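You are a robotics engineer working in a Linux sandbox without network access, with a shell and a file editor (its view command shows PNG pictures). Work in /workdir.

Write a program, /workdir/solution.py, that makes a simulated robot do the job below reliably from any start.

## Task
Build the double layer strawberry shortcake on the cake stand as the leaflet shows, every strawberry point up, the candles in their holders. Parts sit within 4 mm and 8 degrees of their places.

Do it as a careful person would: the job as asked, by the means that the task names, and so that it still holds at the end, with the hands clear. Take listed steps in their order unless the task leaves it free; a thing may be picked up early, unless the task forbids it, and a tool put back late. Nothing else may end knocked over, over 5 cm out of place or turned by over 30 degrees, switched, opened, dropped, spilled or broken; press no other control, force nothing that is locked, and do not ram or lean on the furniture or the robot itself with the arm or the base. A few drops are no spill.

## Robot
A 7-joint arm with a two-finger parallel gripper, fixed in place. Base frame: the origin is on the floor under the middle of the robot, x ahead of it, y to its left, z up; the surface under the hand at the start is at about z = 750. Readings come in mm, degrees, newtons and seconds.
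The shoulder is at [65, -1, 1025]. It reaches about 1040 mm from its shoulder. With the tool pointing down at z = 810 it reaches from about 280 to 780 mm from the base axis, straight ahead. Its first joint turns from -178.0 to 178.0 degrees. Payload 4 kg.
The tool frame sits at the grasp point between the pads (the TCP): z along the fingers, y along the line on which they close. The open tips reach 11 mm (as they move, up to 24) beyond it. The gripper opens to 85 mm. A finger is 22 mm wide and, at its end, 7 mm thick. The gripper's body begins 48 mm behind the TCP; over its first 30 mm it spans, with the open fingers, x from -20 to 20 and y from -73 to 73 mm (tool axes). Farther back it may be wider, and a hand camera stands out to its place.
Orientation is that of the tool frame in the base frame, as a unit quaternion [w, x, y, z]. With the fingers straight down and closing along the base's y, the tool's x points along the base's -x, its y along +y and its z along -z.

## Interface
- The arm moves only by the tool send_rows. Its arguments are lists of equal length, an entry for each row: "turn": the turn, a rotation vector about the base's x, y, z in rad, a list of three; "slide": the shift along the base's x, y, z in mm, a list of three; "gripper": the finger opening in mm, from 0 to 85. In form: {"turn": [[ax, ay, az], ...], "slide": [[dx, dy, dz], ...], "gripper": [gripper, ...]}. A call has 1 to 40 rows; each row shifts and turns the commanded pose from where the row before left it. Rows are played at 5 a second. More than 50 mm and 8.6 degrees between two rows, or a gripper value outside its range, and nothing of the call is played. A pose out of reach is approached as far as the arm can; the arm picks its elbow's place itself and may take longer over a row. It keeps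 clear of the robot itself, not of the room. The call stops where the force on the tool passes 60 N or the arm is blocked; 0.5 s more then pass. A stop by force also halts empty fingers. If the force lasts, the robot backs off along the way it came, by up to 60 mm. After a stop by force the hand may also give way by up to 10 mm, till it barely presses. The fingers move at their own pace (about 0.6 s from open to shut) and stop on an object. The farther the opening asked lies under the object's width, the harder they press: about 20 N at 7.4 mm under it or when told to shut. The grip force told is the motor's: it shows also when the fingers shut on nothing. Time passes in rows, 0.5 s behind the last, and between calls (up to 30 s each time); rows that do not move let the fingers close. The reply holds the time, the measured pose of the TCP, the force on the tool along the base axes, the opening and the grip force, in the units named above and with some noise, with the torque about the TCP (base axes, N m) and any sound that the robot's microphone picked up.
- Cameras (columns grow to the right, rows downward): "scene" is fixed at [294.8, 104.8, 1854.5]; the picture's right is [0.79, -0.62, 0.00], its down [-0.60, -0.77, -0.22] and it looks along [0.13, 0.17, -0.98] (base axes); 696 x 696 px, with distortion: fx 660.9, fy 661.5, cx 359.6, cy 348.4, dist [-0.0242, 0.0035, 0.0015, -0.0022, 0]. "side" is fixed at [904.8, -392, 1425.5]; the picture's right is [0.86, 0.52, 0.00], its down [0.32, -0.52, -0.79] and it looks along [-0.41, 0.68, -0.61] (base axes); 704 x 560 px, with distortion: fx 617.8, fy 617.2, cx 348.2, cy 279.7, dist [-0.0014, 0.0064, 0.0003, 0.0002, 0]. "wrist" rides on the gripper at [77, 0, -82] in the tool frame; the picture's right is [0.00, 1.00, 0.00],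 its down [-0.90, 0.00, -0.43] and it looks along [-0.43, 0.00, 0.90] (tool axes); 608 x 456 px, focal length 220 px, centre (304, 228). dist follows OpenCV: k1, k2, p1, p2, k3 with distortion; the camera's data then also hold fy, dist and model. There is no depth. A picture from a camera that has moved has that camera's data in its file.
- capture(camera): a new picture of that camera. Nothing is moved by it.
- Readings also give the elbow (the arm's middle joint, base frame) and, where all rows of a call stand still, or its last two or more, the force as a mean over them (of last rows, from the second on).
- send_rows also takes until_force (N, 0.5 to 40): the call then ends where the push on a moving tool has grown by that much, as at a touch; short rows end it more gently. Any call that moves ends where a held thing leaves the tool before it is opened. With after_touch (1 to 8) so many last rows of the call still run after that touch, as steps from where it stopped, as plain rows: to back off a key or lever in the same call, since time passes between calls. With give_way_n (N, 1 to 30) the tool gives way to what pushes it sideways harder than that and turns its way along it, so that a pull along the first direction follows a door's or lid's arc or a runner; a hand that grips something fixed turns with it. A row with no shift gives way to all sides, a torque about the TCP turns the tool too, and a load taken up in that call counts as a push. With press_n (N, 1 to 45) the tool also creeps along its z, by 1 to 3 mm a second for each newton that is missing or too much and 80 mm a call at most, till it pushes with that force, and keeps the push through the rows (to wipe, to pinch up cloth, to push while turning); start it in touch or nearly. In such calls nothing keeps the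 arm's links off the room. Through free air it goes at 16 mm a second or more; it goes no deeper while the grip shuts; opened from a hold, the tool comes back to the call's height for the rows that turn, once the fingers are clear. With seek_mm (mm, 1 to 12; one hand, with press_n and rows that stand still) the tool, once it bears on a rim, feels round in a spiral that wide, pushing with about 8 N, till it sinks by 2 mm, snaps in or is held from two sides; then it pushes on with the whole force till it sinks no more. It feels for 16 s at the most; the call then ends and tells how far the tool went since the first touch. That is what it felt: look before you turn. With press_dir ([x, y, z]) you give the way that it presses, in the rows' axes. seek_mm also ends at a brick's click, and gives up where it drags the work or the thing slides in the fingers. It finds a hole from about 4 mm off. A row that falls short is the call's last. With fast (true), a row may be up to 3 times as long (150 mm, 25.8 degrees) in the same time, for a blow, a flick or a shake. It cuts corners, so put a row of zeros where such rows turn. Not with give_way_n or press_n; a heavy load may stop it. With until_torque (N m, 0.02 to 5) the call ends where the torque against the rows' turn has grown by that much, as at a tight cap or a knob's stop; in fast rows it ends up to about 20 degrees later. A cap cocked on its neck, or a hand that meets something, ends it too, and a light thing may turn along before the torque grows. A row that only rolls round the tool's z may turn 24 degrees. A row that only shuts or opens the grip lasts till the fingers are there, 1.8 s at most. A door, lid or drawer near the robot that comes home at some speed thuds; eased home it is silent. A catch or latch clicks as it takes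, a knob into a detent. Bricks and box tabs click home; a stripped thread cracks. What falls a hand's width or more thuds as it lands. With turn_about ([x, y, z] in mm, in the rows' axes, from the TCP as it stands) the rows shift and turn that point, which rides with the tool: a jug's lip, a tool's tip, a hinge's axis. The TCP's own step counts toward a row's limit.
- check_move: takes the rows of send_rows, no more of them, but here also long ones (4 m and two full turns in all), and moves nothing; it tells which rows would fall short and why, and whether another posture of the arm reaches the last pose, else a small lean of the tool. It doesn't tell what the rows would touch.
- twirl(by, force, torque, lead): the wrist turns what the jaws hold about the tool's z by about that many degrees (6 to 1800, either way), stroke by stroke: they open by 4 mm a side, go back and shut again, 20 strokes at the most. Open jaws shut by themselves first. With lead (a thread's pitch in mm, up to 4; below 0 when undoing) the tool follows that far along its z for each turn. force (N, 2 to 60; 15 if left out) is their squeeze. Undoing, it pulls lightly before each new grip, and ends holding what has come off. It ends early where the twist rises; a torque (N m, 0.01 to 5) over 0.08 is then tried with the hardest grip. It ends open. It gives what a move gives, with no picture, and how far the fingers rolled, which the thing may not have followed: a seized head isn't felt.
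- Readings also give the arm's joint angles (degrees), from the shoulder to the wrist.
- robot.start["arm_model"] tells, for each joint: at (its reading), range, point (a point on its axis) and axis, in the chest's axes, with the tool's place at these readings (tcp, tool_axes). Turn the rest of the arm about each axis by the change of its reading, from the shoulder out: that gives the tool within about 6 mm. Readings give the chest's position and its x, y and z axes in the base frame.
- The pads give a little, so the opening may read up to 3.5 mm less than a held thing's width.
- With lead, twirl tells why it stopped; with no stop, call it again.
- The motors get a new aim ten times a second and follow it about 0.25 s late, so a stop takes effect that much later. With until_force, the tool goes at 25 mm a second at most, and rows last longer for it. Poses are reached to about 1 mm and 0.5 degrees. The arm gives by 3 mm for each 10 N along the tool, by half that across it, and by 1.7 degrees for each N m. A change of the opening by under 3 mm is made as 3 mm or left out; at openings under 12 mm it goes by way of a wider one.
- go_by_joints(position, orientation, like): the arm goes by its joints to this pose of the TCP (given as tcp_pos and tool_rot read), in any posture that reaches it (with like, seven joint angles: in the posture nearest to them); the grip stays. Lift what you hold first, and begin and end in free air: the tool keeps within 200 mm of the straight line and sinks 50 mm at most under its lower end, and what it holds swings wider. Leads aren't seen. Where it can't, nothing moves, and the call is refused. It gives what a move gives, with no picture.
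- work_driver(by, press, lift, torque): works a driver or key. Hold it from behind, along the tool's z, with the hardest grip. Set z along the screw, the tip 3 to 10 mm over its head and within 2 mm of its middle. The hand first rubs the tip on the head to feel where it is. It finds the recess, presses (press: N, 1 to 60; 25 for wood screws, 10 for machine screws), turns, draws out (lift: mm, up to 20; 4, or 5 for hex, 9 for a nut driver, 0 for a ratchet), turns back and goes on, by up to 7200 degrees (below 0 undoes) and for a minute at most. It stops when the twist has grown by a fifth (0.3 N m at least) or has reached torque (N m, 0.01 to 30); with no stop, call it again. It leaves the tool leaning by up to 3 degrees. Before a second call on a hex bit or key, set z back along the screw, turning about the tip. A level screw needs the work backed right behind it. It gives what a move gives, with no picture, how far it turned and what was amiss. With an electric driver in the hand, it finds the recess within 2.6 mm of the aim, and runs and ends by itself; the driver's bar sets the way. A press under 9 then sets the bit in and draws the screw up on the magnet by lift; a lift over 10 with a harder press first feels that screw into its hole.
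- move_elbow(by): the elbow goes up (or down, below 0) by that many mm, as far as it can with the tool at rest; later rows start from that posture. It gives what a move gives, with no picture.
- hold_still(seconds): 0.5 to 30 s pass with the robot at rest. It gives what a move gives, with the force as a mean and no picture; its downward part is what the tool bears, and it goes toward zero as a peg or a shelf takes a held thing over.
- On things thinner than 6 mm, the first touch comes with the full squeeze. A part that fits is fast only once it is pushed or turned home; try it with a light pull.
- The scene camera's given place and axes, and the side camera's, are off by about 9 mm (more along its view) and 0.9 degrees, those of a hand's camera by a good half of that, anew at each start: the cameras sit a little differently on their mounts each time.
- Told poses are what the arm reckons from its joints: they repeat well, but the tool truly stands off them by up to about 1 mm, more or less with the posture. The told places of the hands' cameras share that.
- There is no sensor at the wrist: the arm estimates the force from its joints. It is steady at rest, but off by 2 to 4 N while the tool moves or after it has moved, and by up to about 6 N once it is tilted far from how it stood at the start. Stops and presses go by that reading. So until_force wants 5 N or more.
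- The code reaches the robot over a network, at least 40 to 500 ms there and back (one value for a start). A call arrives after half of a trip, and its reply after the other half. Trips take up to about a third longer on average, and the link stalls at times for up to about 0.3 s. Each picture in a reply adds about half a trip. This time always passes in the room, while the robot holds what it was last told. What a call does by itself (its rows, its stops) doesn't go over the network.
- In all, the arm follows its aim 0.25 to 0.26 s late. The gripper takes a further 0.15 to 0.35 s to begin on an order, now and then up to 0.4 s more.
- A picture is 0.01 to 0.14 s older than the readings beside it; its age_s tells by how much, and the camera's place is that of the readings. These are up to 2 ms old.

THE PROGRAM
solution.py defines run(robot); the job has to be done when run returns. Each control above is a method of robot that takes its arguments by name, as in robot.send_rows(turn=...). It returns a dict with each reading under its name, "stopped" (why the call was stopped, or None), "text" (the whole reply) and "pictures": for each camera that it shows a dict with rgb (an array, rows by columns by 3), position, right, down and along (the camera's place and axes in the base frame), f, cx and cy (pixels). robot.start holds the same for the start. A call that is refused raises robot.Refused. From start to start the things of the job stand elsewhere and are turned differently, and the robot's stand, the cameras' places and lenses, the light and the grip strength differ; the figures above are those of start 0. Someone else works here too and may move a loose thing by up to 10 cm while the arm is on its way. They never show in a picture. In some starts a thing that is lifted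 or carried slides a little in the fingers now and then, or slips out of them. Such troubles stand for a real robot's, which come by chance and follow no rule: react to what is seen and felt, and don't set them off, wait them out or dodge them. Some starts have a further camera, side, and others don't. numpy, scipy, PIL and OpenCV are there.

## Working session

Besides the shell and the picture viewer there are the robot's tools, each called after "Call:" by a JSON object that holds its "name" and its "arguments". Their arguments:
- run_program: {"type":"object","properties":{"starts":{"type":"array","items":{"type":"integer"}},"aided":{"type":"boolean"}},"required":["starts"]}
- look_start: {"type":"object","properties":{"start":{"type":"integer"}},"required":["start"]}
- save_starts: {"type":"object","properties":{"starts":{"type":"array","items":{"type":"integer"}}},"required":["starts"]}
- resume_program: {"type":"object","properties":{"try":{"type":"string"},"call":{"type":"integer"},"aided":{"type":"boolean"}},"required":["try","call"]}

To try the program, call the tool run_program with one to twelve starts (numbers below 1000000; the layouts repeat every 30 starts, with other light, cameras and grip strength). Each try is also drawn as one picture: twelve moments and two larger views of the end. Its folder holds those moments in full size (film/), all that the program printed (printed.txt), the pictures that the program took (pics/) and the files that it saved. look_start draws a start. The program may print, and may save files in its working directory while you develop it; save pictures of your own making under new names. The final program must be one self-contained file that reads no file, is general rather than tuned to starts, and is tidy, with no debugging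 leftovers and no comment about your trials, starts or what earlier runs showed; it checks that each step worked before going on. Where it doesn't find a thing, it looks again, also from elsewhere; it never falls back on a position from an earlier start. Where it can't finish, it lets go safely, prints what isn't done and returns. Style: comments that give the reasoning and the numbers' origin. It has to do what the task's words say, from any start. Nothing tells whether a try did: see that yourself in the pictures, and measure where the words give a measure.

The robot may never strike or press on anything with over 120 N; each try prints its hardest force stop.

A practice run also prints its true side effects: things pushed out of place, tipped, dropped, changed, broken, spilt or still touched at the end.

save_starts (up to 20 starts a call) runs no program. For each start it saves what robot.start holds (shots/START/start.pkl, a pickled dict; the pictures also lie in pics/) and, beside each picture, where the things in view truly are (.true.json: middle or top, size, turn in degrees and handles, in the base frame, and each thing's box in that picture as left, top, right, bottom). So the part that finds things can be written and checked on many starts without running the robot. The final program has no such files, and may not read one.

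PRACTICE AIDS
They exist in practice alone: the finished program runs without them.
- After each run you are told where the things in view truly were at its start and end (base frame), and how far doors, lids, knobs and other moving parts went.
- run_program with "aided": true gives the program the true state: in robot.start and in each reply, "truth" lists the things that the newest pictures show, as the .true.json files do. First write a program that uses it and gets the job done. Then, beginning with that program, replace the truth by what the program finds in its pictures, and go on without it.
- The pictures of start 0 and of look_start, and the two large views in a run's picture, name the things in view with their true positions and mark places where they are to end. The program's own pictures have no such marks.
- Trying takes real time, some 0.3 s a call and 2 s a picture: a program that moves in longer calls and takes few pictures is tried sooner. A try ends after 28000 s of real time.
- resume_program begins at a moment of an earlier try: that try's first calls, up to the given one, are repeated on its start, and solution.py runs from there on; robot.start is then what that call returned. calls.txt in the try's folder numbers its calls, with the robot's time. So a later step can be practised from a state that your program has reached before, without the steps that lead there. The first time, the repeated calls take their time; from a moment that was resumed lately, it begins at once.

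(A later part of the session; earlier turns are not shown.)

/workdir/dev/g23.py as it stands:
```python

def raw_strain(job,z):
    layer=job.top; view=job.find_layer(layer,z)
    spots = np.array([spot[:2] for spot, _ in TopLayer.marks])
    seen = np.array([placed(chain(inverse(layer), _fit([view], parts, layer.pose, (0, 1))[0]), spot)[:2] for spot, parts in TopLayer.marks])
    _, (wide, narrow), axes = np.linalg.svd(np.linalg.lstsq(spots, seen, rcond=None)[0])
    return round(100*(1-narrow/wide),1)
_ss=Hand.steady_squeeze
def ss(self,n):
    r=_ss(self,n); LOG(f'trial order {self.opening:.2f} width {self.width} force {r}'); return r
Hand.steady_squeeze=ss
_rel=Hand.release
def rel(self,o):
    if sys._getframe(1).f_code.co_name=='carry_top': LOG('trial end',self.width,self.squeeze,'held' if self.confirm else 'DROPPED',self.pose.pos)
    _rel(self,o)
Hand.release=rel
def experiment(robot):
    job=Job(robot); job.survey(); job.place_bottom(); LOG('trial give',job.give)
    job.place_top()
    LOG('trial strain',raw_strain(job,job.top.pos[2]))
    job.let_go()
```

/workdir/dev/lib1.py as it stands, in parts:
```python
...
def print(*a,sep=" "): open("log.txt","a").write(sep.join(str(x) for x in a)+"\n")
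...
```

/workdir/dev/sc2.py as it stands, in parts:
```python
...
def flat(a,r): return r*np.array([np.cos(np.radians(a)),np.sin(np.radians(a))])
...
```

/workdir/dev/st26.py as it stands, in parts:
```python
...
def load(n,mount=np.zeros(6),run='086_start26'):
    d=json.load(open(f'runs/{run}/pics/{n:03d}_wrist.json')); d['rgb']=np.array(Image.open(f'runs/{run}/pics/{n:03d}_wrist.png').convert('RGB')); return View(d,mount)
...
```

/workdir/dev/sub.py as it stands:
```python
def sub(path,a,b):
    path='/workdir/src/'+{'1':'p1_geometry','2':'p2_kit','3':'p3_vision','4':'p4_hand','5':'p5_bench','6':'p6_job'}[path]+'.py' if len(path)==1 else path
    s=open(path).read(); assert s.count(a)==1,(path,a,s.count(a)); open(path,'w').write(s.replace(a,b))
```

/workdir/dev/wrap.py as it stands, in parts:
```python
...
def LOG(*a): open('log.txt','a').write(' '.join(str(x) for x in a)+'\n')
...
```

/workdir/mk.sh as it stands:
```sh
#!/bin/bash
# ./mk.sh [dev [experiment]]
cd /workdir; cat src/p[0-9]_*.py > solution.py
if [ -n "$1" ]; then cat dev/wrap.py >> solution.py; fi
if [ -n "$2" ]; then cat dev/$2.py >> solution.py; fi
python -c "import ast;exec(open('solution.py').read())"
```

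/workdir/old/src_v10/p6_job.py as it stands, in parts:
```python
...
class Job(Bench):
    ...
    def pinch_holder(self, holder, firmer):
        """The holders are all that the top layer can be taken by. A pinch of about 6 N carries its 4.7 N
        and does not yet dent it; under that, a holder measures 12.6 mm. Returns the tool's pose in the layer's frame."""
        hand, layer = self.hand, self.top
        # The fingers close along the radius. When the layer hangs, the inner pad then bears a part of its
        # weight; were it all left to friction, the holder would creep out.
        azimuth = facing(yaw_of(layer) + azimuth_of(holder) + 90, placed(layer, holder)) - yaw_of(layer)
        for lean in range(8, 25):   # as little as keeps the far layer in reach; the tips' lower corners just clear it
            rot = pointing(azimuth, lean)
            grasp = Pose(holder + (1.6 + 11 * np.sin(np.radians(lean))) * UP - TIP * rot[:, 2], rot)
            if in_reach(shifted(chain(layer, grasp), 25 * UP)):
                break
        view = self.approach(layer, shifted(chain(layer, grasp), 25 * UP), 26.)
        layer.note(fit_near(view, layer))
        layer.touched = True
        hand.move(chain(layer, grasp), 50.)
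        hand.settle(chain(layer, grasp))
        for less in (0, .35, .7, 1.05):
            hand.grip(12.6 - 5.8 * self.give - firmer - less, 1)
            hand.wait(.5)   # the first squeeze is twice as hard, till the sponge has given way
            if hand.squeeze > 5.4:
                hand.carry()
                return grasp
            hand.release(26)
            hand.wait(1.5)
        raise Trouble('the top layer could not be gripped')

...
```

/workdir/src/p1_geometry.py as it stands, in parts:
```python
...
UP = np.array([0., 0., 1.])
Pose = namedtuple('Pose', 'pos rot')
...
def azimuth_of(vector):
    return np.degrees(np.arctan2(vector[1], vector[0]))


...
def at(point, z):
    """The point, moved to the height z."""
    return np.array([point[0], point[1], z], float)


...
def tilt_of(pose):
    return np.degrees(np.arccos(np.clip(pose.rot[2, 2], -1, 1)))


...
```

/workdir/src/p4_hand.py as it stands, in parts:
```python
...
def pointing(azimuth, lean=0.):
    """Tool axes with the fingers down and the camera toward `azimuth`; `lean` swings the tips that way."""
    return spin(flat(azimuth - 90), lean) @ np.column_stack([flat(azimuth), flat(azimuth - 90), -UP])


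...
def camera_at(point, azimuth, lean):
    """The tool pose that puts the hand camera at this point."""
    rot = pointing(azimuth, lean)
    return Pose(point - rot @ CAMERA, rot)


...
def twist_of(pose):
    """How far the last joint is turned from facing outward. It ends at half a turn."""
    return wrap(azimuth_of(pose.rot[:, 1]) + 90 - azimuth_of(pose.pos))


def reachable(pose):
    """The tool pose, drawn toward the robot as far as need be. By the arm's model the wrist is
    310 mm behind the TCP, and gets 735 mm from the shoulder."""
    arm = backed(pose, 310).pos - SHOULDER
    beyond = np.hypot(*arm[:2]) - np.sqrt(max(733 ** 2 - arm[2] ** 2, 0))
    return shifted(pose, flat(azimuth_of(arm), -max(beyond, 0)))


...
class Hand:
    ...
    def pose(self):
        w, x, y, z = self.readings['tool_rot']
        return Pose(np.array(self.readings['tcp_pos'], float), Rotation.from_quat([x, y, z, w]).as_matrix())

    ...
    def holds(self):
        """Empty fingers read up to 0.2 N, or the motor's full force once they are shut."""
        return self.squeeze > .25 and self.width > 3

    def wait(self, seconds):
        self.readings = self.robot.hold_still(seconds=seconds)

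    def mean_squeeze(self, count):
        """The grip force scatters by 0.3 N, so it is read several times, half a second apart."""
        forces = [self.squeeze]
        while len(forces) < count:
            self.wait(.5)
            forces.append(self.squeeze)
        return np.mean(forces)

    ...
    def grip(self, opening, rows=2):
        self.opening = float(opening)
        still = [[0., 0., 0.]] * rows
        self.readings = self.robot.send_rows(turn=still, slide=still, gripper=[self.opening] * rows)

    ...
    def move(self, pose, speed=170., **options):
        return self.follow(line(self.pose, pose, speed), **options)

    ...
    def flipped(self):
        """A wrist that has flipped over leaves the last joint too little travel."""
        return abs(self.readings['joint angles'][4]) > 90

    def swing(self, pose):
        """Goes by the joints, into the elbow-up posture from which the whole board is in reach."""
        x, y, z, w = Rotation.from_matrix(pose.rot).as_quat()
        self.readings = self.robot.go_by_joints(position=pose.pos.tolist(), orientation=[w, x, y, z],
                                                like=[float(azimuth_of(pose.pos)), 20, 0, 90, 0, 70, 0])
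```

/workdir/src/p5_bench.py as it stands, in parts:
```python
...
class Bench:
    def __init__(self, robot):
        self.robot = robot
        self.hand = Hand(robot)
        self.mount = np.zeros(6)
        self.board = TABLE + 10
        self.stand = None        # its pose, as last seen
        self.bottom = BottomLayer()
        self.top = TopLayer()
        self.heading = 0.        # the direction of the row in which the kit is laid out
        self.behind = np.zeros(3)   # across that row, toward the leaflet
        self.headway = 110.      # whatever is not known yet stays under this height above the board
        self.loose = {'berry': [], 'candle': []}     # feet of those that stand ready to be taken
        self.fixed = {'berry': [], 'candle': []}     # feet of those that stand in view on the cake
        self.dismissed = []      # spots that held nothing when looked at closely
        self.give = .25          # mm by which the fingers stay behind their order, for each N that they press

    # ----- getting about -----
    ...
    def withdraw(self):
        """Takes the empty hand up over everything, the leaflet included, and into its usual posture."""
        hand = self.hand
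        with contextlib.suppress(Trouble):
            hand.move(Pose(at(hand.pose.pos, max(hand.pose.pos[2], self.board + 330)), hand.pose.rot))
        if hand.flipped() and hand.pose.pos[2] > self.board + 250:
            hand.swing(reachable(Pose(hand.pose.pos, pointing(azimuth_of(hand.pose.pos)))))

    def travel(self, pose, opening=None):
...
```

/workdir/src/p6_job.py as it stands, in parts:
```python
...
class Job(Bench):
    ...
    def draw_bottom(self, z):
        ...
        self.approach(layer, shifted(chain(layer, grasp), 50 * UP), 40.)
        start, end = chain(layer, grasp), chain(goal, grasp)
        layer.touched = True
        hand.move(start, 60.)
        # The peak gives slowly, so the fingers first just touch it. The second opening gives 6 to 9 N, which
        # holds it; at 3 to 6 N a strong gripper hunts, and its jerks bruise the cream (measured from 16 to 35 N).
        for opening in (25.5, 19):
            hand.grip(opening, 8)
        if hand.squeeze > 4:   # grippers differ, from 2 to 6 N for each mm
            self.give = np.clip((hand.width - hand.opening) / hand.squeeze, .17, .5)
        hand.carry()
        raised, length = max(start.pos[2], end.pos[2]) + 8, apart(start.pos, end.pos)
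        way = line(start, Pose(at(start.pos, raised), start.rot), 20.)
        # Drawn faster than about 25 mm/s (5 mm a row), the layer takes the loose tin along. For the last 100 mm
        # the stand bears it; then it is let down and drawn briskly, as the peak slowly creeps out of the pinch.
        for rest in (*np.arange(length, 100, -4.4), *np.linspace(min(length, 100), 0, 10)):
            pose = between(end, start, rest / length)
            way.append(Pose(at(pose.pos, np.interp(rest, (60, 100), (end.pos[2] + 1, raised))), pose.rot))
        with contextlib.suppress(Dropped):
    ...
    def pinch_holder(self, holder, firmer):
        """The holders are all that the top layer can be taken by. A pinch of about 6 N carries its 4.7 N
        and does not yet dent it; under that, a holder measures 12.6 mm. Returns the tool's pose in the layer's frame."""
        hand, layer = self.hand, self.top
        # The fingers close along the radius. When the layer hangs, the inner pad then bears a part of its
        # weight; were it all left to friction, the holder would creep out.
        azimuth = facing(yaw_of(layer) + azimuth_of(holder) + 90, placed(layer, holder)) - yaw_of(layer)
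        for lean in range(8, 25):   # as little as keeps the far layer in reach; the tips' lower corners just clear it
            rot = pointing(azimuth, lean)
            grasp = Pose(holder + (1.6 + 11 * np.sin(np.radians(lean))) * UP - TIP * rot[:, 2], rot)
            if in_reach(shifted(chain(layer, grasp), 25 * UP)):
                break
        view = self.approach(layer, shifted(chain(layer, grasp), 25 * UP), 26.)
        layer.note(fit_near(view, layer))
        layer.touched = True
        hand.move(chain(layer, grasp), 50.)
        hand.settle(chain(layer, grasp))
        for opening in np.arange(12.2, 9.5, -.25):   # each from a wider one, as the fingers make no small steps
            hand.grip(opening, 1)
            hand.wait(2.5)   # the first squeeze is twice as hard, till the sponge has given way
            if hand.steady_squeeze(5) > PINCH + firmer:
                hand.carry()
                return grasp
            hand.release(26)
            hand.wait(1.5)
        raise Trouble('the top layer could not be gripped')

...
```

```bash
cd /workdir && for d in runs/*_start40 runs/*_start10 runs/*_start70 runs/*_start130 runs/*_start160 runs/*_start190; do [ -f $d/log.txt ] && { echo $d; grep -h "grip draw_bottom\|grip pinch_holder\|strain Top\|STOP carry\|grip carry_top" $d/log.txt | cut -c1-110 | head -14; }; done 2>/dev/null | tail -120; python - <<'EOF'
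import pickle,glob
for r in ('093_start253','093_start193','093_start26'):
    for f in sorted(glob.glob(f'runs/{r}/0*.pkl'))[-12:]:
        s=pickle.load(open(f,'rb'))['state']; print(f[5:],s['tcp_pos'],s['joint angles'])
EOF
```

```text
runs/066_start40
  grip draw_bottom 25.0 -> 25.6/1.0 Fz 1.7
  grip draw_bottom 22.0 -> 22.7/3.9 Fz 1.9
  grip draw_bottom 19.0 -> 20.0/8.5 Fz 2.0
  grip draw_bottom 40.0 -> 40.0/0.1 Fz 1.9
runs/067_start40
  grip draw_bottom 27.3 -> 27.2/0.1 Fz 2.0
  grip draw_bottom 20.3 -> 21.1/6.0 Fz 2.0
  grip draw_bottom -1 -> 21.1/5.2 Fz 1.1
  grip draw_bottom -1 -> 20.0/0.1 Fz 0.9
  grip draw_bottom 40.0 -> 40.0/0.0 Fz 1.0
  grip draw_bottom 27.3 -> 27.5/0.3 Fz 3.1
  grip draw_bottom 20.3 -> 21.1/6.2 Fz 0.9
  grip draw_bottom -1 -> 21.1/3.1 Fz -0.1
  grip draw_bottom -1 -> 20.8/2.3 Fz 1.4
  grip draw_bottom 40.0 -> 40.3/0.1 Fz 0.7
runs/069_start40
runs/070_start40
  grip draw_bottom 25.5 -> 25.9/1.5 Fz 2.1
  grip draw_bottom 19.0 -> 20.3/6.6 Fz 2.7
  grip draw_bottom 40.0 -> 40.0/0.0 Fz 2.1
  grip pinch_holder 11.5 -> 14.1/17.4 Fz 2.0
  grip pinch_holder -1 -> 12.5/12.1 Fz 1.8
  STOP carry_top stopped in row 39: the held thing left the tool; the command [570.9, 368.5, 925.4] 12.5 6.6
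  grip carry_top -1 -> 12.5/6.7 Fz 4.1
  grip carry_top 26.0 -> 26.4/0.1 Fz 2.2
  grip carry_top -1 -> 26.4/0.1 Fz 2.2
    strain TopLayer 1.3
    strain TopLayer 1.4
runs/071_start40
runs/072_start40
runs/073_start40
  grip draw_bottom 25.5 -> 25.9/1.2 Fz 1.3
  grip draw_bottom 19.0 -> 20.3/8.3 Fz 2.5
  grip draw_bottom 40.0 -> 39.7/0.0 Fz 1.6
  grip pinch_holder 11.5 -> 14.4/17.6 Fz 2.9
  grip pinch_holder -1 -> 12.5/10.2 Fz 3.5
  STOP carry_top stopped in row 14: the held thing left the tool; the command [538.5, 289.3, 1003.6] 12.5 7.1
  grip carry_top -1 -> 12.5/7.2 Fz 1.9
  grip carry_top 26.0 -> 26.4/0.1 Fz 2.4
  grip carry_top -1 -> 26.4/0.0 Fz 2.4
    strain TopLayer 0.8
    strain TopLayer 0.6
runs/074_start40
runs/075_start40
  grip draw_bottom 25.5 -> 25.6/1.7 Fz 2.2
  grip draw_bottom 19.0 -> 20.0/6.9 Fz 2.7
  grip draw_bottom -1 -> 19.5/3.3 Fz 0.5
  grip draw_bottom -1 -> 17.9/37.1 Fz 2.0
  grip draw_bottom 40.0 -> 40.0/0.0 Fz 1.3
runs/076_start40
runs/077_start40
runs/078_start40
  grip draw_bottom 25.5 -> 25.6/1.8 Fz 1.8
  grip draw_bottom 19.0 -> 20.3/6.8 Fz 1.9
  grip draw_bottom 40.0 -> 40.0/0.0 Fz 0.7
runs/079_start40
  grip draw_bottom 25.5 -> 25.6/1.6 Fz 2.4
  grip draw_bottom 19.0 -> 20.0/6.9 Fz 2.6
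  grip draw_bottom 40.0 -> 40.0/0.1 Fz 0.5
  grip pinch_holder 11.6 -> 14.4/18.1 Fz 0.4
  grip pinch_holder -1 -> 12.8/9.1 Fz 0.4
  grip carry_top 26.0 -> 25.6/0.2 Fz 0.9
  grip carry_top -1 -> 25.6/0.1 Fz 0.9
    strain TopLayer 0.8
    strain TopLayer 0.7
    strain TopLayer 0.8
runs/093_start40
  grip draw_bottom 25.5 -> 25.9/2.5 Fz 3.1
  grip draw_bottom 19.0 -> 20.3/10.5 Fz 2.4
  grip pinch_holder 12.2 -> 14.4/13.0 Fz 0.6
  grip pinch_holder -1 -> 12.8/0.8 Fz 0.7
  grip pinch_holder -1 -> 25.9/0.0 Fz 0.5
  grip pinch_holder 11.9 -> 12.8/4.1 Fz 0.3
  grip pinch_holder -1 -> 12.5/2.7 Fz 0.3
  grip pinch_holder -1 -> 26.4/0.0 Fz 0.2
  grip pinch_holder 11.7 -> 12.8/4.6 Fz 0.6
  grip pinch_holder -1 -> 12.0/1.8 Fz 0.4
  grip pinch_holder -1 -> 25.9/0.1 Fz 0.4
  grip pinch_holder 11.4 -> 12.8/6.5 Fz 0.6
  grip pinch_holder -1 -> 12.0/3.2 Fz 0.8
  grip pinch_holder -1 -> 25.6/0.0 Fz 0.6
runs/054_start10
  grip draw_bottom 25.0 -> 25.6/2.0 Fz 0.4
  grip draw_bottom 22.0 -> 22.7/4.3 Fz 0.8
  grip draw_bottom 19.0 -> 20.8/8.5 Fz 0.7
  grip draw_bottom 40.0 -> 40.3/0.1 Fz 1.8
  grip pinch_holder 10.4 -> 14.1/14.6 Fz 0.9
  grip pinch_holder -1 -> 12.5/10.6 Fz 1.0
  grip pinch_holder -1 -> 12.2/6.6 Fz 0.8
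  grip carry_top 26.0 -> 25.9/0.1 Fz 1.0
  grip carry_top -1 -> 25.9/0.0 Fz 1.1
runs/063_start10
093_start253/008_calibrate_camera.pkl [544.7, 98.7, 921.2] [12.9, 31.6, 2.5, 87.5, -1.6, 61.2, 0.2]
093_start253/009_calibrate_camera.pkl [540.8, 167.1, 912.4] [50.7, 38.8, 33.6, 85.6, -0.2, 61.6, -92.7]
093_start253/010_find_layer.pkl [719.0, 170.8, 931.7] [14.3, 43.4, -0.8, 66.1, 1.5, 52.6, -2.5]
093_start253/011_find_stand.pkl [426.0, 326.0, 938.4] [35.6, 24.2, -8.9, 98.1, 6.2, 47.9, -9.6]
093_start253/012_find_layer.pkl [330.0, 533.4, 938.9] [55.9, 38.1, -14.0, 74.2, 11.6, 59.3, -13.1]
093_start253/013_draw_bottom.pkl [406.5, 517.2, 903.8] [45.0, 52.6, -27.9, 55.1, 22.3, 76.9, 54.3]
093_start253/014_find_stand.pkl [428.0, 328.9, 938.4] [35.0, 24.7, -10.2, 97.3, 7.3, 48.4, -10.5]
093_start253/015_find_layer.pkl [427.4, 330.8, 935.2] [35.3, 25.1, -10.1, 97.4, 7.4, 48.0, -10.9]
093_start253/016_find_layer.pkl [433.7, 334.1, 935.7] [35.0, 26.0, -10.1, 95.7, 7.0, 49.1, -10.6]
093_start253/017_find_layer.pkl [428.9, 330.3, 934.9] [35.6, 25.2, -9.3, 97.2, 6.5, 48.2, -10.0]
093_start253/018_find_layer.pkl [428.7, 329.6, 934.9] [35.5, 25.2, -9.3, 97.2, 6.5, 48.2, -10.0]
093_start253/019_pinch_holder.pkl [779.0, 206.3, 880.4] [21.0, 71.4, 12.8, 13.9, -3.3, 88.5, -52.3]
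093_start193/011_find_stand.pkl [492.7, 259.0, 938.4] [23.7, 26.1, -10.8, 95.1, 7.5, 49.5, -9.5]
093_start193/012_find_layer.pkl [325.5, 540.6, 938.1] [54.3, 39.0, -18.2, 73.6, 14.9, 59.5, -15.4]
093_start193/013_draw_bottom.pkl [407.7, 516.4, 904.1] [43.8, 53.2, -31.3, 55.2, 25.4, 77.5, 52.5]
093_start193/014_find_stand.pkl [500.0, 261.4, 937.4] [22.3, 27.3, -12.6, 93.5, 8.5, 50.3, -10.0]
093_start193/015_find_layer.pkl [499.0, 261.1, 935.1] [22.5, 27.4, -12.4, 93.9, 8.5, 49.9, -10.7]
093_start193/016_find_layer.pkl [495.6, 261.5, 934.7] [22.7, 26.8, -12.5, 95.0, 8.8, 48.8, -10.7]
093_start193/017_find_layer.pkl [499.6, 261.0, 935.3] [22.6, 27.2, -12.1, 94.0, 8.3, 49.5, -10.0]
093_start193/018_find_layer.pkl [499.7, 261.1, 934.7] [22.6, 27.2, -12.5, 94.2, 9.3, 49.2, -11.3]
093_start193/019_pinch_holder.pkl [779.4, 204.9, 879.7] [19.4, 74.5, 7.2, 6.6, 0.7, 93.2, -52.7]
093_start193/020_find_layer.pkl [501.0, 261.7, 1005.6] [41.3, 22.8, 14.9, 86.7, -6.0, 61.3, 1.7]
093_start193/021_find_layer.pkl [499.9, 260.9, 1005.2] [41.1, 22.6, 15.1, 87.2, -6.9, 61.1, 2.6]
093_start193/022_find_layer.pkl [498.8, 260.8, 1005.9] [41.0, 22.4, 15.0, 87.2, -6.9, 61.2, 3.1]
093_start26/010_find_layer.pkl [751.0, 152.5, 931.2] [13.3, 47.2, 2.0, 58.5, -1.7, 56.1, 0.0]
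093_start26/011_find_stand.pkl [532.2, 259.4, 937.9] [27.6, 29.7, -2.3, 88.4, 2.4, 51.9, -4.2]
093_start26/012_find_layer.pkl [351.2, 523.2, 938.8] [55.2, 37.5, -10.6, 74.9, 8.9, 58.2, -11.1]
093_start26/013_draw_bottom.pkl [428.8, 498.5, 903.6] [43.3, 51.6, -25.2, 56.4, 20.5, 75.8, 57.4]
093_start26/014_find_stand.pkl [528.2, 257.5, 938.1] [26.0, 29.2, -4.6, 89.3, 3.8, 51.5, -6.0]
093_start26/015_find_layer.pkl [527.7, 259.0, 934.4] [26.0, 29.5, -4.8, 89.6, 3.9, 51.0, -5.7]
093_start26/016_find_layer.pkl [530.3, 261.2, 936.0] [26.2, 29.8, -4.7, 88.8, 3.9, 51.6, -5.8]
093_start26/017_find_layer.pkl [528.0, 257.3, 935.2] [25.8, 29.3, -4.8, 89.8, 3.9, 50.8, -6.4]
093_start26/018_pinch_holder.pkl [797.5, 186.2, 880.2] [19.8, 72.7, 14.5, 11.3, -3.2, 87.7, -51.4]
093_start26/019_find_layer.pkl [528.5, 256.7, 1006.0] [50.3, 27.5, 34.0, 82.6, -17.6, 65.0, 11.3]
093_start26/020_find_layer.pkl [528.4, 257.7, 1005.8] [50.6, 27.6, 34.2, 82.6, -17.8, 65.0, 11.6]
093_start26/021_find_layer.pkl [527.6, 256.5, 1005.7] [50.8, 27.1, 34.3, 83.5, -17.6, 64.0, 11.7]
```

```bash
cd /workdir && cat > dev/g24.py <<'EOF'

def experiment(robot):
    hand=Hand(robot); print(hand.readings['tcp_pos'],hand.readings['joint angles'],hand.readings['elbow'],tilt_of(hand.pose),twist_of(hand.pose))
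    print([ (j['range']) for j in robot.start['arm_model']['joints']] if 'arm_model' in robot.start else None)
    hand.opening=26.
    hand.move(Pose(at(hand.pose.pos,1092),hand.pose.rot)); print(hand.readings['tcp_pos'],hand.readings['joint angles'],hand.readings['elbow'])
    az=azimuth_of(hand.pose.pos)
    for name,p in (('same',reachable(Pose(hand.pose.pos, pointing(az)))),('cam',camera_at(flat(az,560)+1200*UP,az,15)),('near',Pose(flat(az,450)+1100*UP,pointing(az)))):
        try: hand.swing(p); print(name,'ok',hand.readings['tcp_pos'],hand.readings['joint angles']); break
        except robot.Refused as e: print(name,p.pos,e)
EOF
./mk.sh dev g24
```

```text
(no output)
```

Call:
{"name": "resume_program", "arguments": {"try": "093_start253", "call": 92}}

```text
start 253: the program crashed; ended at 221 s after 0 calls; force stops 0; side effects: none; picture: runs/094_start253/film.png
truly, at the start (base frame, mm): cake stand middle [547.0, 365.0, 777.0], turned -45.0 degrees; bottom sponge layer middle [363.0, 584.0, 825.0], turned -35.0 degrees; top sponge layer middle [767.0, 181.0, 816.0], turned -35.0 degrees; hulled strawberry middle [298.0, 349.0, 777.0], turned -45.0 degrees; hulled strawberry middle [319.0, 421.0, 777.0], turned 2.0 degrees; hulled strawberry middle [244.0, 397.0, 777.0], turned 49.0 degrees; hulled strawberry middle [268.0, 471.0, 777.0], turned 96.0 degrees; hulled strawberry middle [197.0, 451.0, 777.0], turned 143.0 degrees; hulled strawberry middle [212.0, 518.0, 777.0], turned -170.0 degrees; hulled strawberry middle [148.0, 504.0, 777.0], turned -123.0 degrees; hulled strawberry middle [530.0, 114.0, 777.0], turned -76.0 degrees; hulled strawberry middle [600.0, 133.0, 777.0], turned -29.0 degrees; hulled strawberry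 middle [585.0, 67.0, 777.0], turned 18.0 degrees; hulled strawberry middle [650.0, 81.0, 777.0], turned 65.0 degrees; hulled strawberry middle [633.0, 14.0, 777.0], turned 112.0 degrees; hulled strawberry middle [705.0, 34.0, 777.0], turned 159.0 degrees
truly, at the end (base frame, mm): cake stand middle [477.0, 366.0, 777.0], turned -46.0 degrees; bottom sponge layer middle [477.0, 366.0, 821.0], turned -45.0 degrees; top sponge layer middle [477.0, 366.0, 883.0], turned -45.0 degrees; hulled strawberry middle [298.0, 349.0, 777.0], turned -45.0 degrees; hulled strawberry middle [319.0, 421.0, 777.0], turned 2.0 degrees; hulled strawberry middle [244.0, 397.0, 777.0], turned 49.0 degrees; hulled strawberry middle [268.0, 471.0, 777.0], turned 96.0 degrees; hulled strawberry middle [196.0, 451.0, 777.0], turned 143.0 degrees; hulled strawberry middle [212.0, 518.0, 777.0], turned -170.0 degrees; hulled strawberry middle [148.0, 504.0, 777.0], turned -123.0 degrees; hulled strawberry middle [530.0, 114.0, 777.0], turned -76.0 degrees; hulled strawberry middle [600.0, 133.0, 777.0], turned -29.0 degrees; hulled strawberry middle [585.0, 67.0, 777.0], turned 18.0 degrees; hulled strawberry middle [650.0, 81.0, 777.0], turned 65.0 degrees; hulled strawberry middle [633.0, 14.0, 777.0], turned 112.0 degrees; hulled strawberry middle [705.0, 34.0, 777.0], turned 159.0 degrees
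[488.9, 393.3, 951.5] [29.6, 48.0, -42.7, 63.0, -138.9, -83.7, 66.0] [332.9, 147.0, 1310.0] 168.97999589052571 -83.94744820089736
Traceback (most recent call last):
  File "solution.py", line 1634, in run
    try: (globals().get('experiment') or _run)(PROXY)
         ~~~~~~~~~~~~~~~~~~~~~~~~~~~~~~~~~~~~~^^^^^^^
  File "solution.py", line 1639, in experiment
    print([ (j['range']) for j in robot.start['arm_model']['joints']] if 'arm_model' in robot.start else None)
                                  ~~~~~~~~~~~~~~~~~~~~~~~~^^^^^^^^^^
KeyError: 'joints'
```

```bash
cd /workdir && cat > dev/g24.py <<'EOF'

def experiment(robot):
    hand=Hand(robot); print(hand.readings['tcp_pos'],hand.readings['joint angles'],hand.readings['elbow'],tilt_of(hand.pose),twist_of(hand.pose))
    print(robot.start.get('arm_model'))
    hand.opening=26.
    hand.move(Pose(at(hand.pose.pos,1092),hand.pose.rot)); print(hand.readings['tcp_pos'],hand.readings['joint angles'],hand.readings['elbow'])
    az=azimuth_of(hand.pose.pos)
    for name,p in (('same',reachable(Pose(hand.pose.pos, pointing(az)))),('cam',camera_at(flat(az,560)+1200*UP,az,15)),('near',Pose(flat(az,450)+1100*UP,pointing(az)))):
        try: hand.swing(p); print(name,'ok',hand.readings['tcp_pos'],hand.readings['joint angles']); break
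        except robot.Refused as e: print(name,p.pos,e)
EOF
./mk.sh dev g24; python - <<'EOF'
import pickle,glob
n=0
for r in sorted(glob.glob('runs/0[5-9]*')):
    c=open(r+'/calls.txt').read() if glob.glob(r+'/calls.txt') else ''
    L=[l for l in c.splitlines() if 'go_by' in l]
    if len(L)>1: print(r,L)
EOF
```

```text
runs/067_start75 ['1 9.0 s go_by_joints', '219 440.4 s go_by_joints']
runs/070_start91 ['1 8.3 s go_by_joints', '229 431.2 s go_by_joints']
runs/073_start133 ['1 7.0 s go_by_joints', '225 423.4 s go_by_joints']
```

Call:
{"name": "resume_program", "arguments": {"try": "093_start253", "call": 92}}

```text
start 253: the program ran to its end; ended at 235 s after 2 calls; force stops 0; side effects: none; picture: runs/095_start253/film.png
truly, at the start (base frame, mm): cake stand middle [547.0, 365.0, 777.0], turned -45.0 degrees; bottom sponge layer middle [363.0, 584.0, 825.0], turned -35.0 degrees; top sponge layer middle [767.0, 181.0, 816.0], turned -35.0 degrees; hulled strawberry middle [298.0, 349.0, 777.0], turned -45.0 degrees; hulled strawberry middle [319.0, 421.0, 777.0], turned 2.0 degrees; hulled strawberry middle [244.0, 397.0, 777.0], turned 49.0 degrees; hulled strawberry middle [268.0, 471.0, 777.0], turned 96.0 degrees; hulled strawberry middle [197.0, 451.0, 777.0], turned 143.0 degrees; hulled strawberry middle [212.0, 518.0, 777.0], turned -170.0 degrees; hulled strawberry middle [148.0, 504.0, 777.0], turned -123.0 degrees; hulled strawberry middle [530.0, 114.0, 777.0], turned -76.0 degrees; hulled strawberry middle [600.0, 133.0, 777.0], turned -29.0 degrees; hulled strawberry middle [585.0, 67.0, 777.0], turned 18.0 degrees; hulled strawberry middle [650.0, 81.0, 777.0], turned 65.0 degrees; hulled strawberry middle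 [633.0, 14.0, 777.0], turned 112.0 degrees; hulled strawberry middle [705.0, 34.0, 777.0], turned 159.0 degrees
truly, at the end (base frame, mm): cake stand middle [477.0, 366.0, 777.0], turned -46.0 degrees; bottom sponge layer middle [477.0, 366.0, 821.0], turned -45.0 degrees; top sponge layer middle [477.0, 366.0, 883.0], turned -45.0 degrees; hulled strawberry middle [298.0, 349.0, 777.0], turned -45.0 degrees; hulled strawberry middle [319.0, 421.0, 777.0], turned 2.0 degrees; hulled strawberry middle [244.0, 397.0, 777.0], turned 49.0 degrees; hulled strawberry middle [268.0, 471.0, 777.0], turned 96.0 degrees; hulled strawberry middle [196.0, 451.0, 777.0], turned 143.0 degrees; hulled strawberry middle [212.0, 518.0, 777.0], turned -170.0 degrees; hulled strawberry middle [148.0, 504.0, 777.0], turned -123.0 degrees; hulled strawberry middle [530.0, 114.0, 777.0], turned -76.0 degrees; hulled strawberry middle [600.0, 133.0, 777.0], turned -29.0 degrees; hulled strawberry middle [585.0, 67.0, 777.0], turned 18.0 degrees; hulled strawberry middle [650.0, 81.0, 777.0], turned 65.0 degrees; hulled strawberry middle [633.0, 14.0, 777.0], turned 112.0 degrees; hulled strawberry middle [705.0, 34.0, 777.0], turned 159.0 degrees
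[488.9, 393.3, 951.5] [29.6, 48.0, -42.7, 63.0, -138.9, -83.7, 66.0] [332.9, 147.0, 1310.0] 168.97999589052571 -83.94744820089736
{'at': [-28.77, 24.88, -64.05, 90.06, 22.66, 79.29, 142.6], 'range': [[-175.0, 175.0], [-126.0, 126.0], [-175.0, 175.0], [2.0, 145.0], [-175.0, 175.0], [-117.0, 117.0], [-175.0, 175.0]], 'point': [[60.0, 0.0, -128.4], [57.4, -4.7, 0.0], [131.9, -52.9, 190.9], [206.3, -90.6, 384.1], [365.7, 38.9, 348.0], [448.3, 102.3, 328.4], [448.3, 102.5, 160.9]], 'axis': [[0.0, 0.0, 1.0], [0.4812, 0.8766, 0.0], [-0.3688, 0.2025, -0.9072], [-0.5044, 0.7762, 0.3783], [-0.7803, -0.5974, 0.185], [-0.6079, 0.794, -0.0003], [-0.0008, -0.0002, 1.0]], 'slides': [False, False, False, False, False, False, False], 'tcp': [448.4, 102.5, 18.9], 'tool_axes': [[-1.0, -0.0006, -0.0008], [-0.0006, 1.0, 0.0002], [0.0008, 0.0002, -1.0]]}
[489.0, 392.7, 1092.1] [34.7, 45.0, -43.7, 39.9, -139.0, -105.2, 75.8] [306.1, 162.0, 1325.0]
same ok [488.6, 393.0, 1092.2] [45.7, 40.1, 10.1, 40.0, -7.0, 100.2, -0.2]
```

```bash
cd /workdir && cp old/src_v10/*.py src/ && cat > /tmp/e2.py <<'EOF'
exec(open('dev/sub.py').read())
sub('6','''        for less in (0, .35, .7, 1.05):
            hand.grip(12.6 - 5.8 * self.give - firmer - less, 1)
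            hand.wait(.5)   # the first squeeze is twice as hard, till the sponge has given way
            if hand.squeeze > 5.4:
''','''        # The first order gives 6 N with a strong gripper, and 4 N with a weak one (measured from 16 to 35 N).
        for opening in (11.7, 11.4, 11.1, 10.8, 10.4, 10.):
            hand.grip(opening - firmer, 1)
            hand.wait(2.)   # the first squeeze is twice as hard, till the sponge has given way
            # Once the holder yields, a tighter pinch would only crush it.
            if hand.mean_squeeze(3) > 5 or hand.holds() and hand.width < 12.65:
''')
sub('6','''A pinch of about 6 N carries its 4.7 N
        and does not yet dent it; under that, a holder measures 12.6 mm.''','''A pinch of 5 to 6 N carries its 4.7 N
        and does not yet dent it; under that, a holder measures 13 mm.''')
sub('6','''        if hand.squeeze > 4:   # grippers differ, from 2 to 6 N for each mm
            self.give = np.clip((hand.width - hand.opening) / hand.squeeze, .17, .5)
''','')
sub('5','''        self.give = .25          # mm by which the fingers stay behind their order, for each N that they press
''','')
sub('5','''        if hand.flipped() and hand.pose.pos[2] > self.board + 250:
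            hand.swing(reachable(Pose(hand.pose.pos, pointing(azimuth_of(hand.pose.pos)))))
''','''        azimuth = azimuth_of(hand.pose.pos)
        for inward in range(0, 200, 40):   # the robot does not find a way to every goal
            if hand.flipped() and hand.pose.pos[2] > self.board + 250:
                with contextlib.suppress(self.robot.Refused):
                    hand.swing(reachable(Pose(hand.pose.pos + flat(azimuth, -inward) + inward / 2 * UP, pointing(azimuth))))
''')
EOF
python /tmp/e2.py && python - <<'EOF'
s=open('/workdir/dev/g23.py').read()
s=s.replace("_ss=Hand.steady_squeeze","_ss=Hand.mean_squeeze").replace("Hand.steady_squeeze=ss","Hand.mean_squeeze=ss").replace("force {r}","force {r:.1f}").replace("; LOG('trial give',job.give)","")
open('/workdir/dev/g23.py','w').write(s)
EOF
./mk.sh dev g23; diff -r old/src_v10 src; grep -n "swing(" src/*.py
```

```text
diff -r old/src_v10/p5_bench.py src/p5_bench.py
24d23
<         self.give = .25          # mm by which the fingers stay behind their order, for each N that they press
63,64c62,66
<         if hand.flipped() and hand.pose.pos[2] > self.board + 250:
<             hand.swing(reachable(Pose(hand.pose.pos, pointing(azimuth_of(hand.pose.pos)))))
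---
>         azimuth = azimuth_of(hand.pose.pos)
>         for inward in range(0, 200, 40):   # the robot does not find a way to every goal
>             if hand.flipped() and hand.pose.pos[2] > self.board + 250:
>                 with contextlib.suppress(self.robot.Refused):
>                     hand.swing(reachable(Pose(hand.pose.pos + flat(azimuth, -inward) + inward / 2 * UP, pointing(azimuth))))
diff -r old/src_v10/p6_job.py src/p6_job.py
109,110d108
<         if hand.squeeze > 4:   # grippers differ, from 2 to 6 N for each mm
<             self.give = np.clip((hand.width - hand.opening) / hand.squeeze, .17, .5)
140,141c138,139
<         """The holders are all that the top layer can be taken by. A pinch of about 6 N carries its 4.7 N
<         and does not yet dent it; under that, a holder measures 12.6 mm. Returns the tool's pose in the layer's frame."""
---
>         """The holders are all that the top layer can be taken by. A pinch of 5 to 6 N carries its 4.7 N
>         and does not yet dent it; under that, a holder measures 13 mm. Returns the tool's pose in the layer's frame."""
156,159c154,159
<         for less in (0, .35, .7, 1.05):
<             hand.grip(12.6 - 5.8 * self.give - firmer - less, 1)
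<             hand.wait(.5)   # the first squeeze is twice as hard, till the sponge has given way
<             if hand.squeeze > 5.4:
---
>         # The first order gives 6 N with a strong gripper, and 4 N with a weak one (measured from 16 to 35 N).
>         for opening in (11.7, 11.4, 11.1, 10.8, 10.4, 10.):
>             hand.grip(opening - firmer, 1)
>             hand.wait(2.)   # the first squeeze is twice as hard, till the sponge has given way
>             # Once the holder yields, a tighter pinch would only crush it.
>             if hand.mean_squeeze(3) > 5 or hand.holds() and hand.width < 12.65:
src/p4_hand.py:192:    def swing(self, pose):
src/p5_bench.py:66:                    hand.swing(reachable(Pose(hand.pose.pos + flat(azimuth, -inward) + inward / 2 * UP, pointing(azimuth))))
src/p5_bench.py:112:            self.hand.swing(camera_at(flat(azimuth, 560) + (TABLE + 450) * UP, azimuth, 15))
src/p5_bench.py:120:            self.hand.swing(camera_at(at(guess - flat(azimuth, 70), TABLE + 440), azimuth, 15))
```

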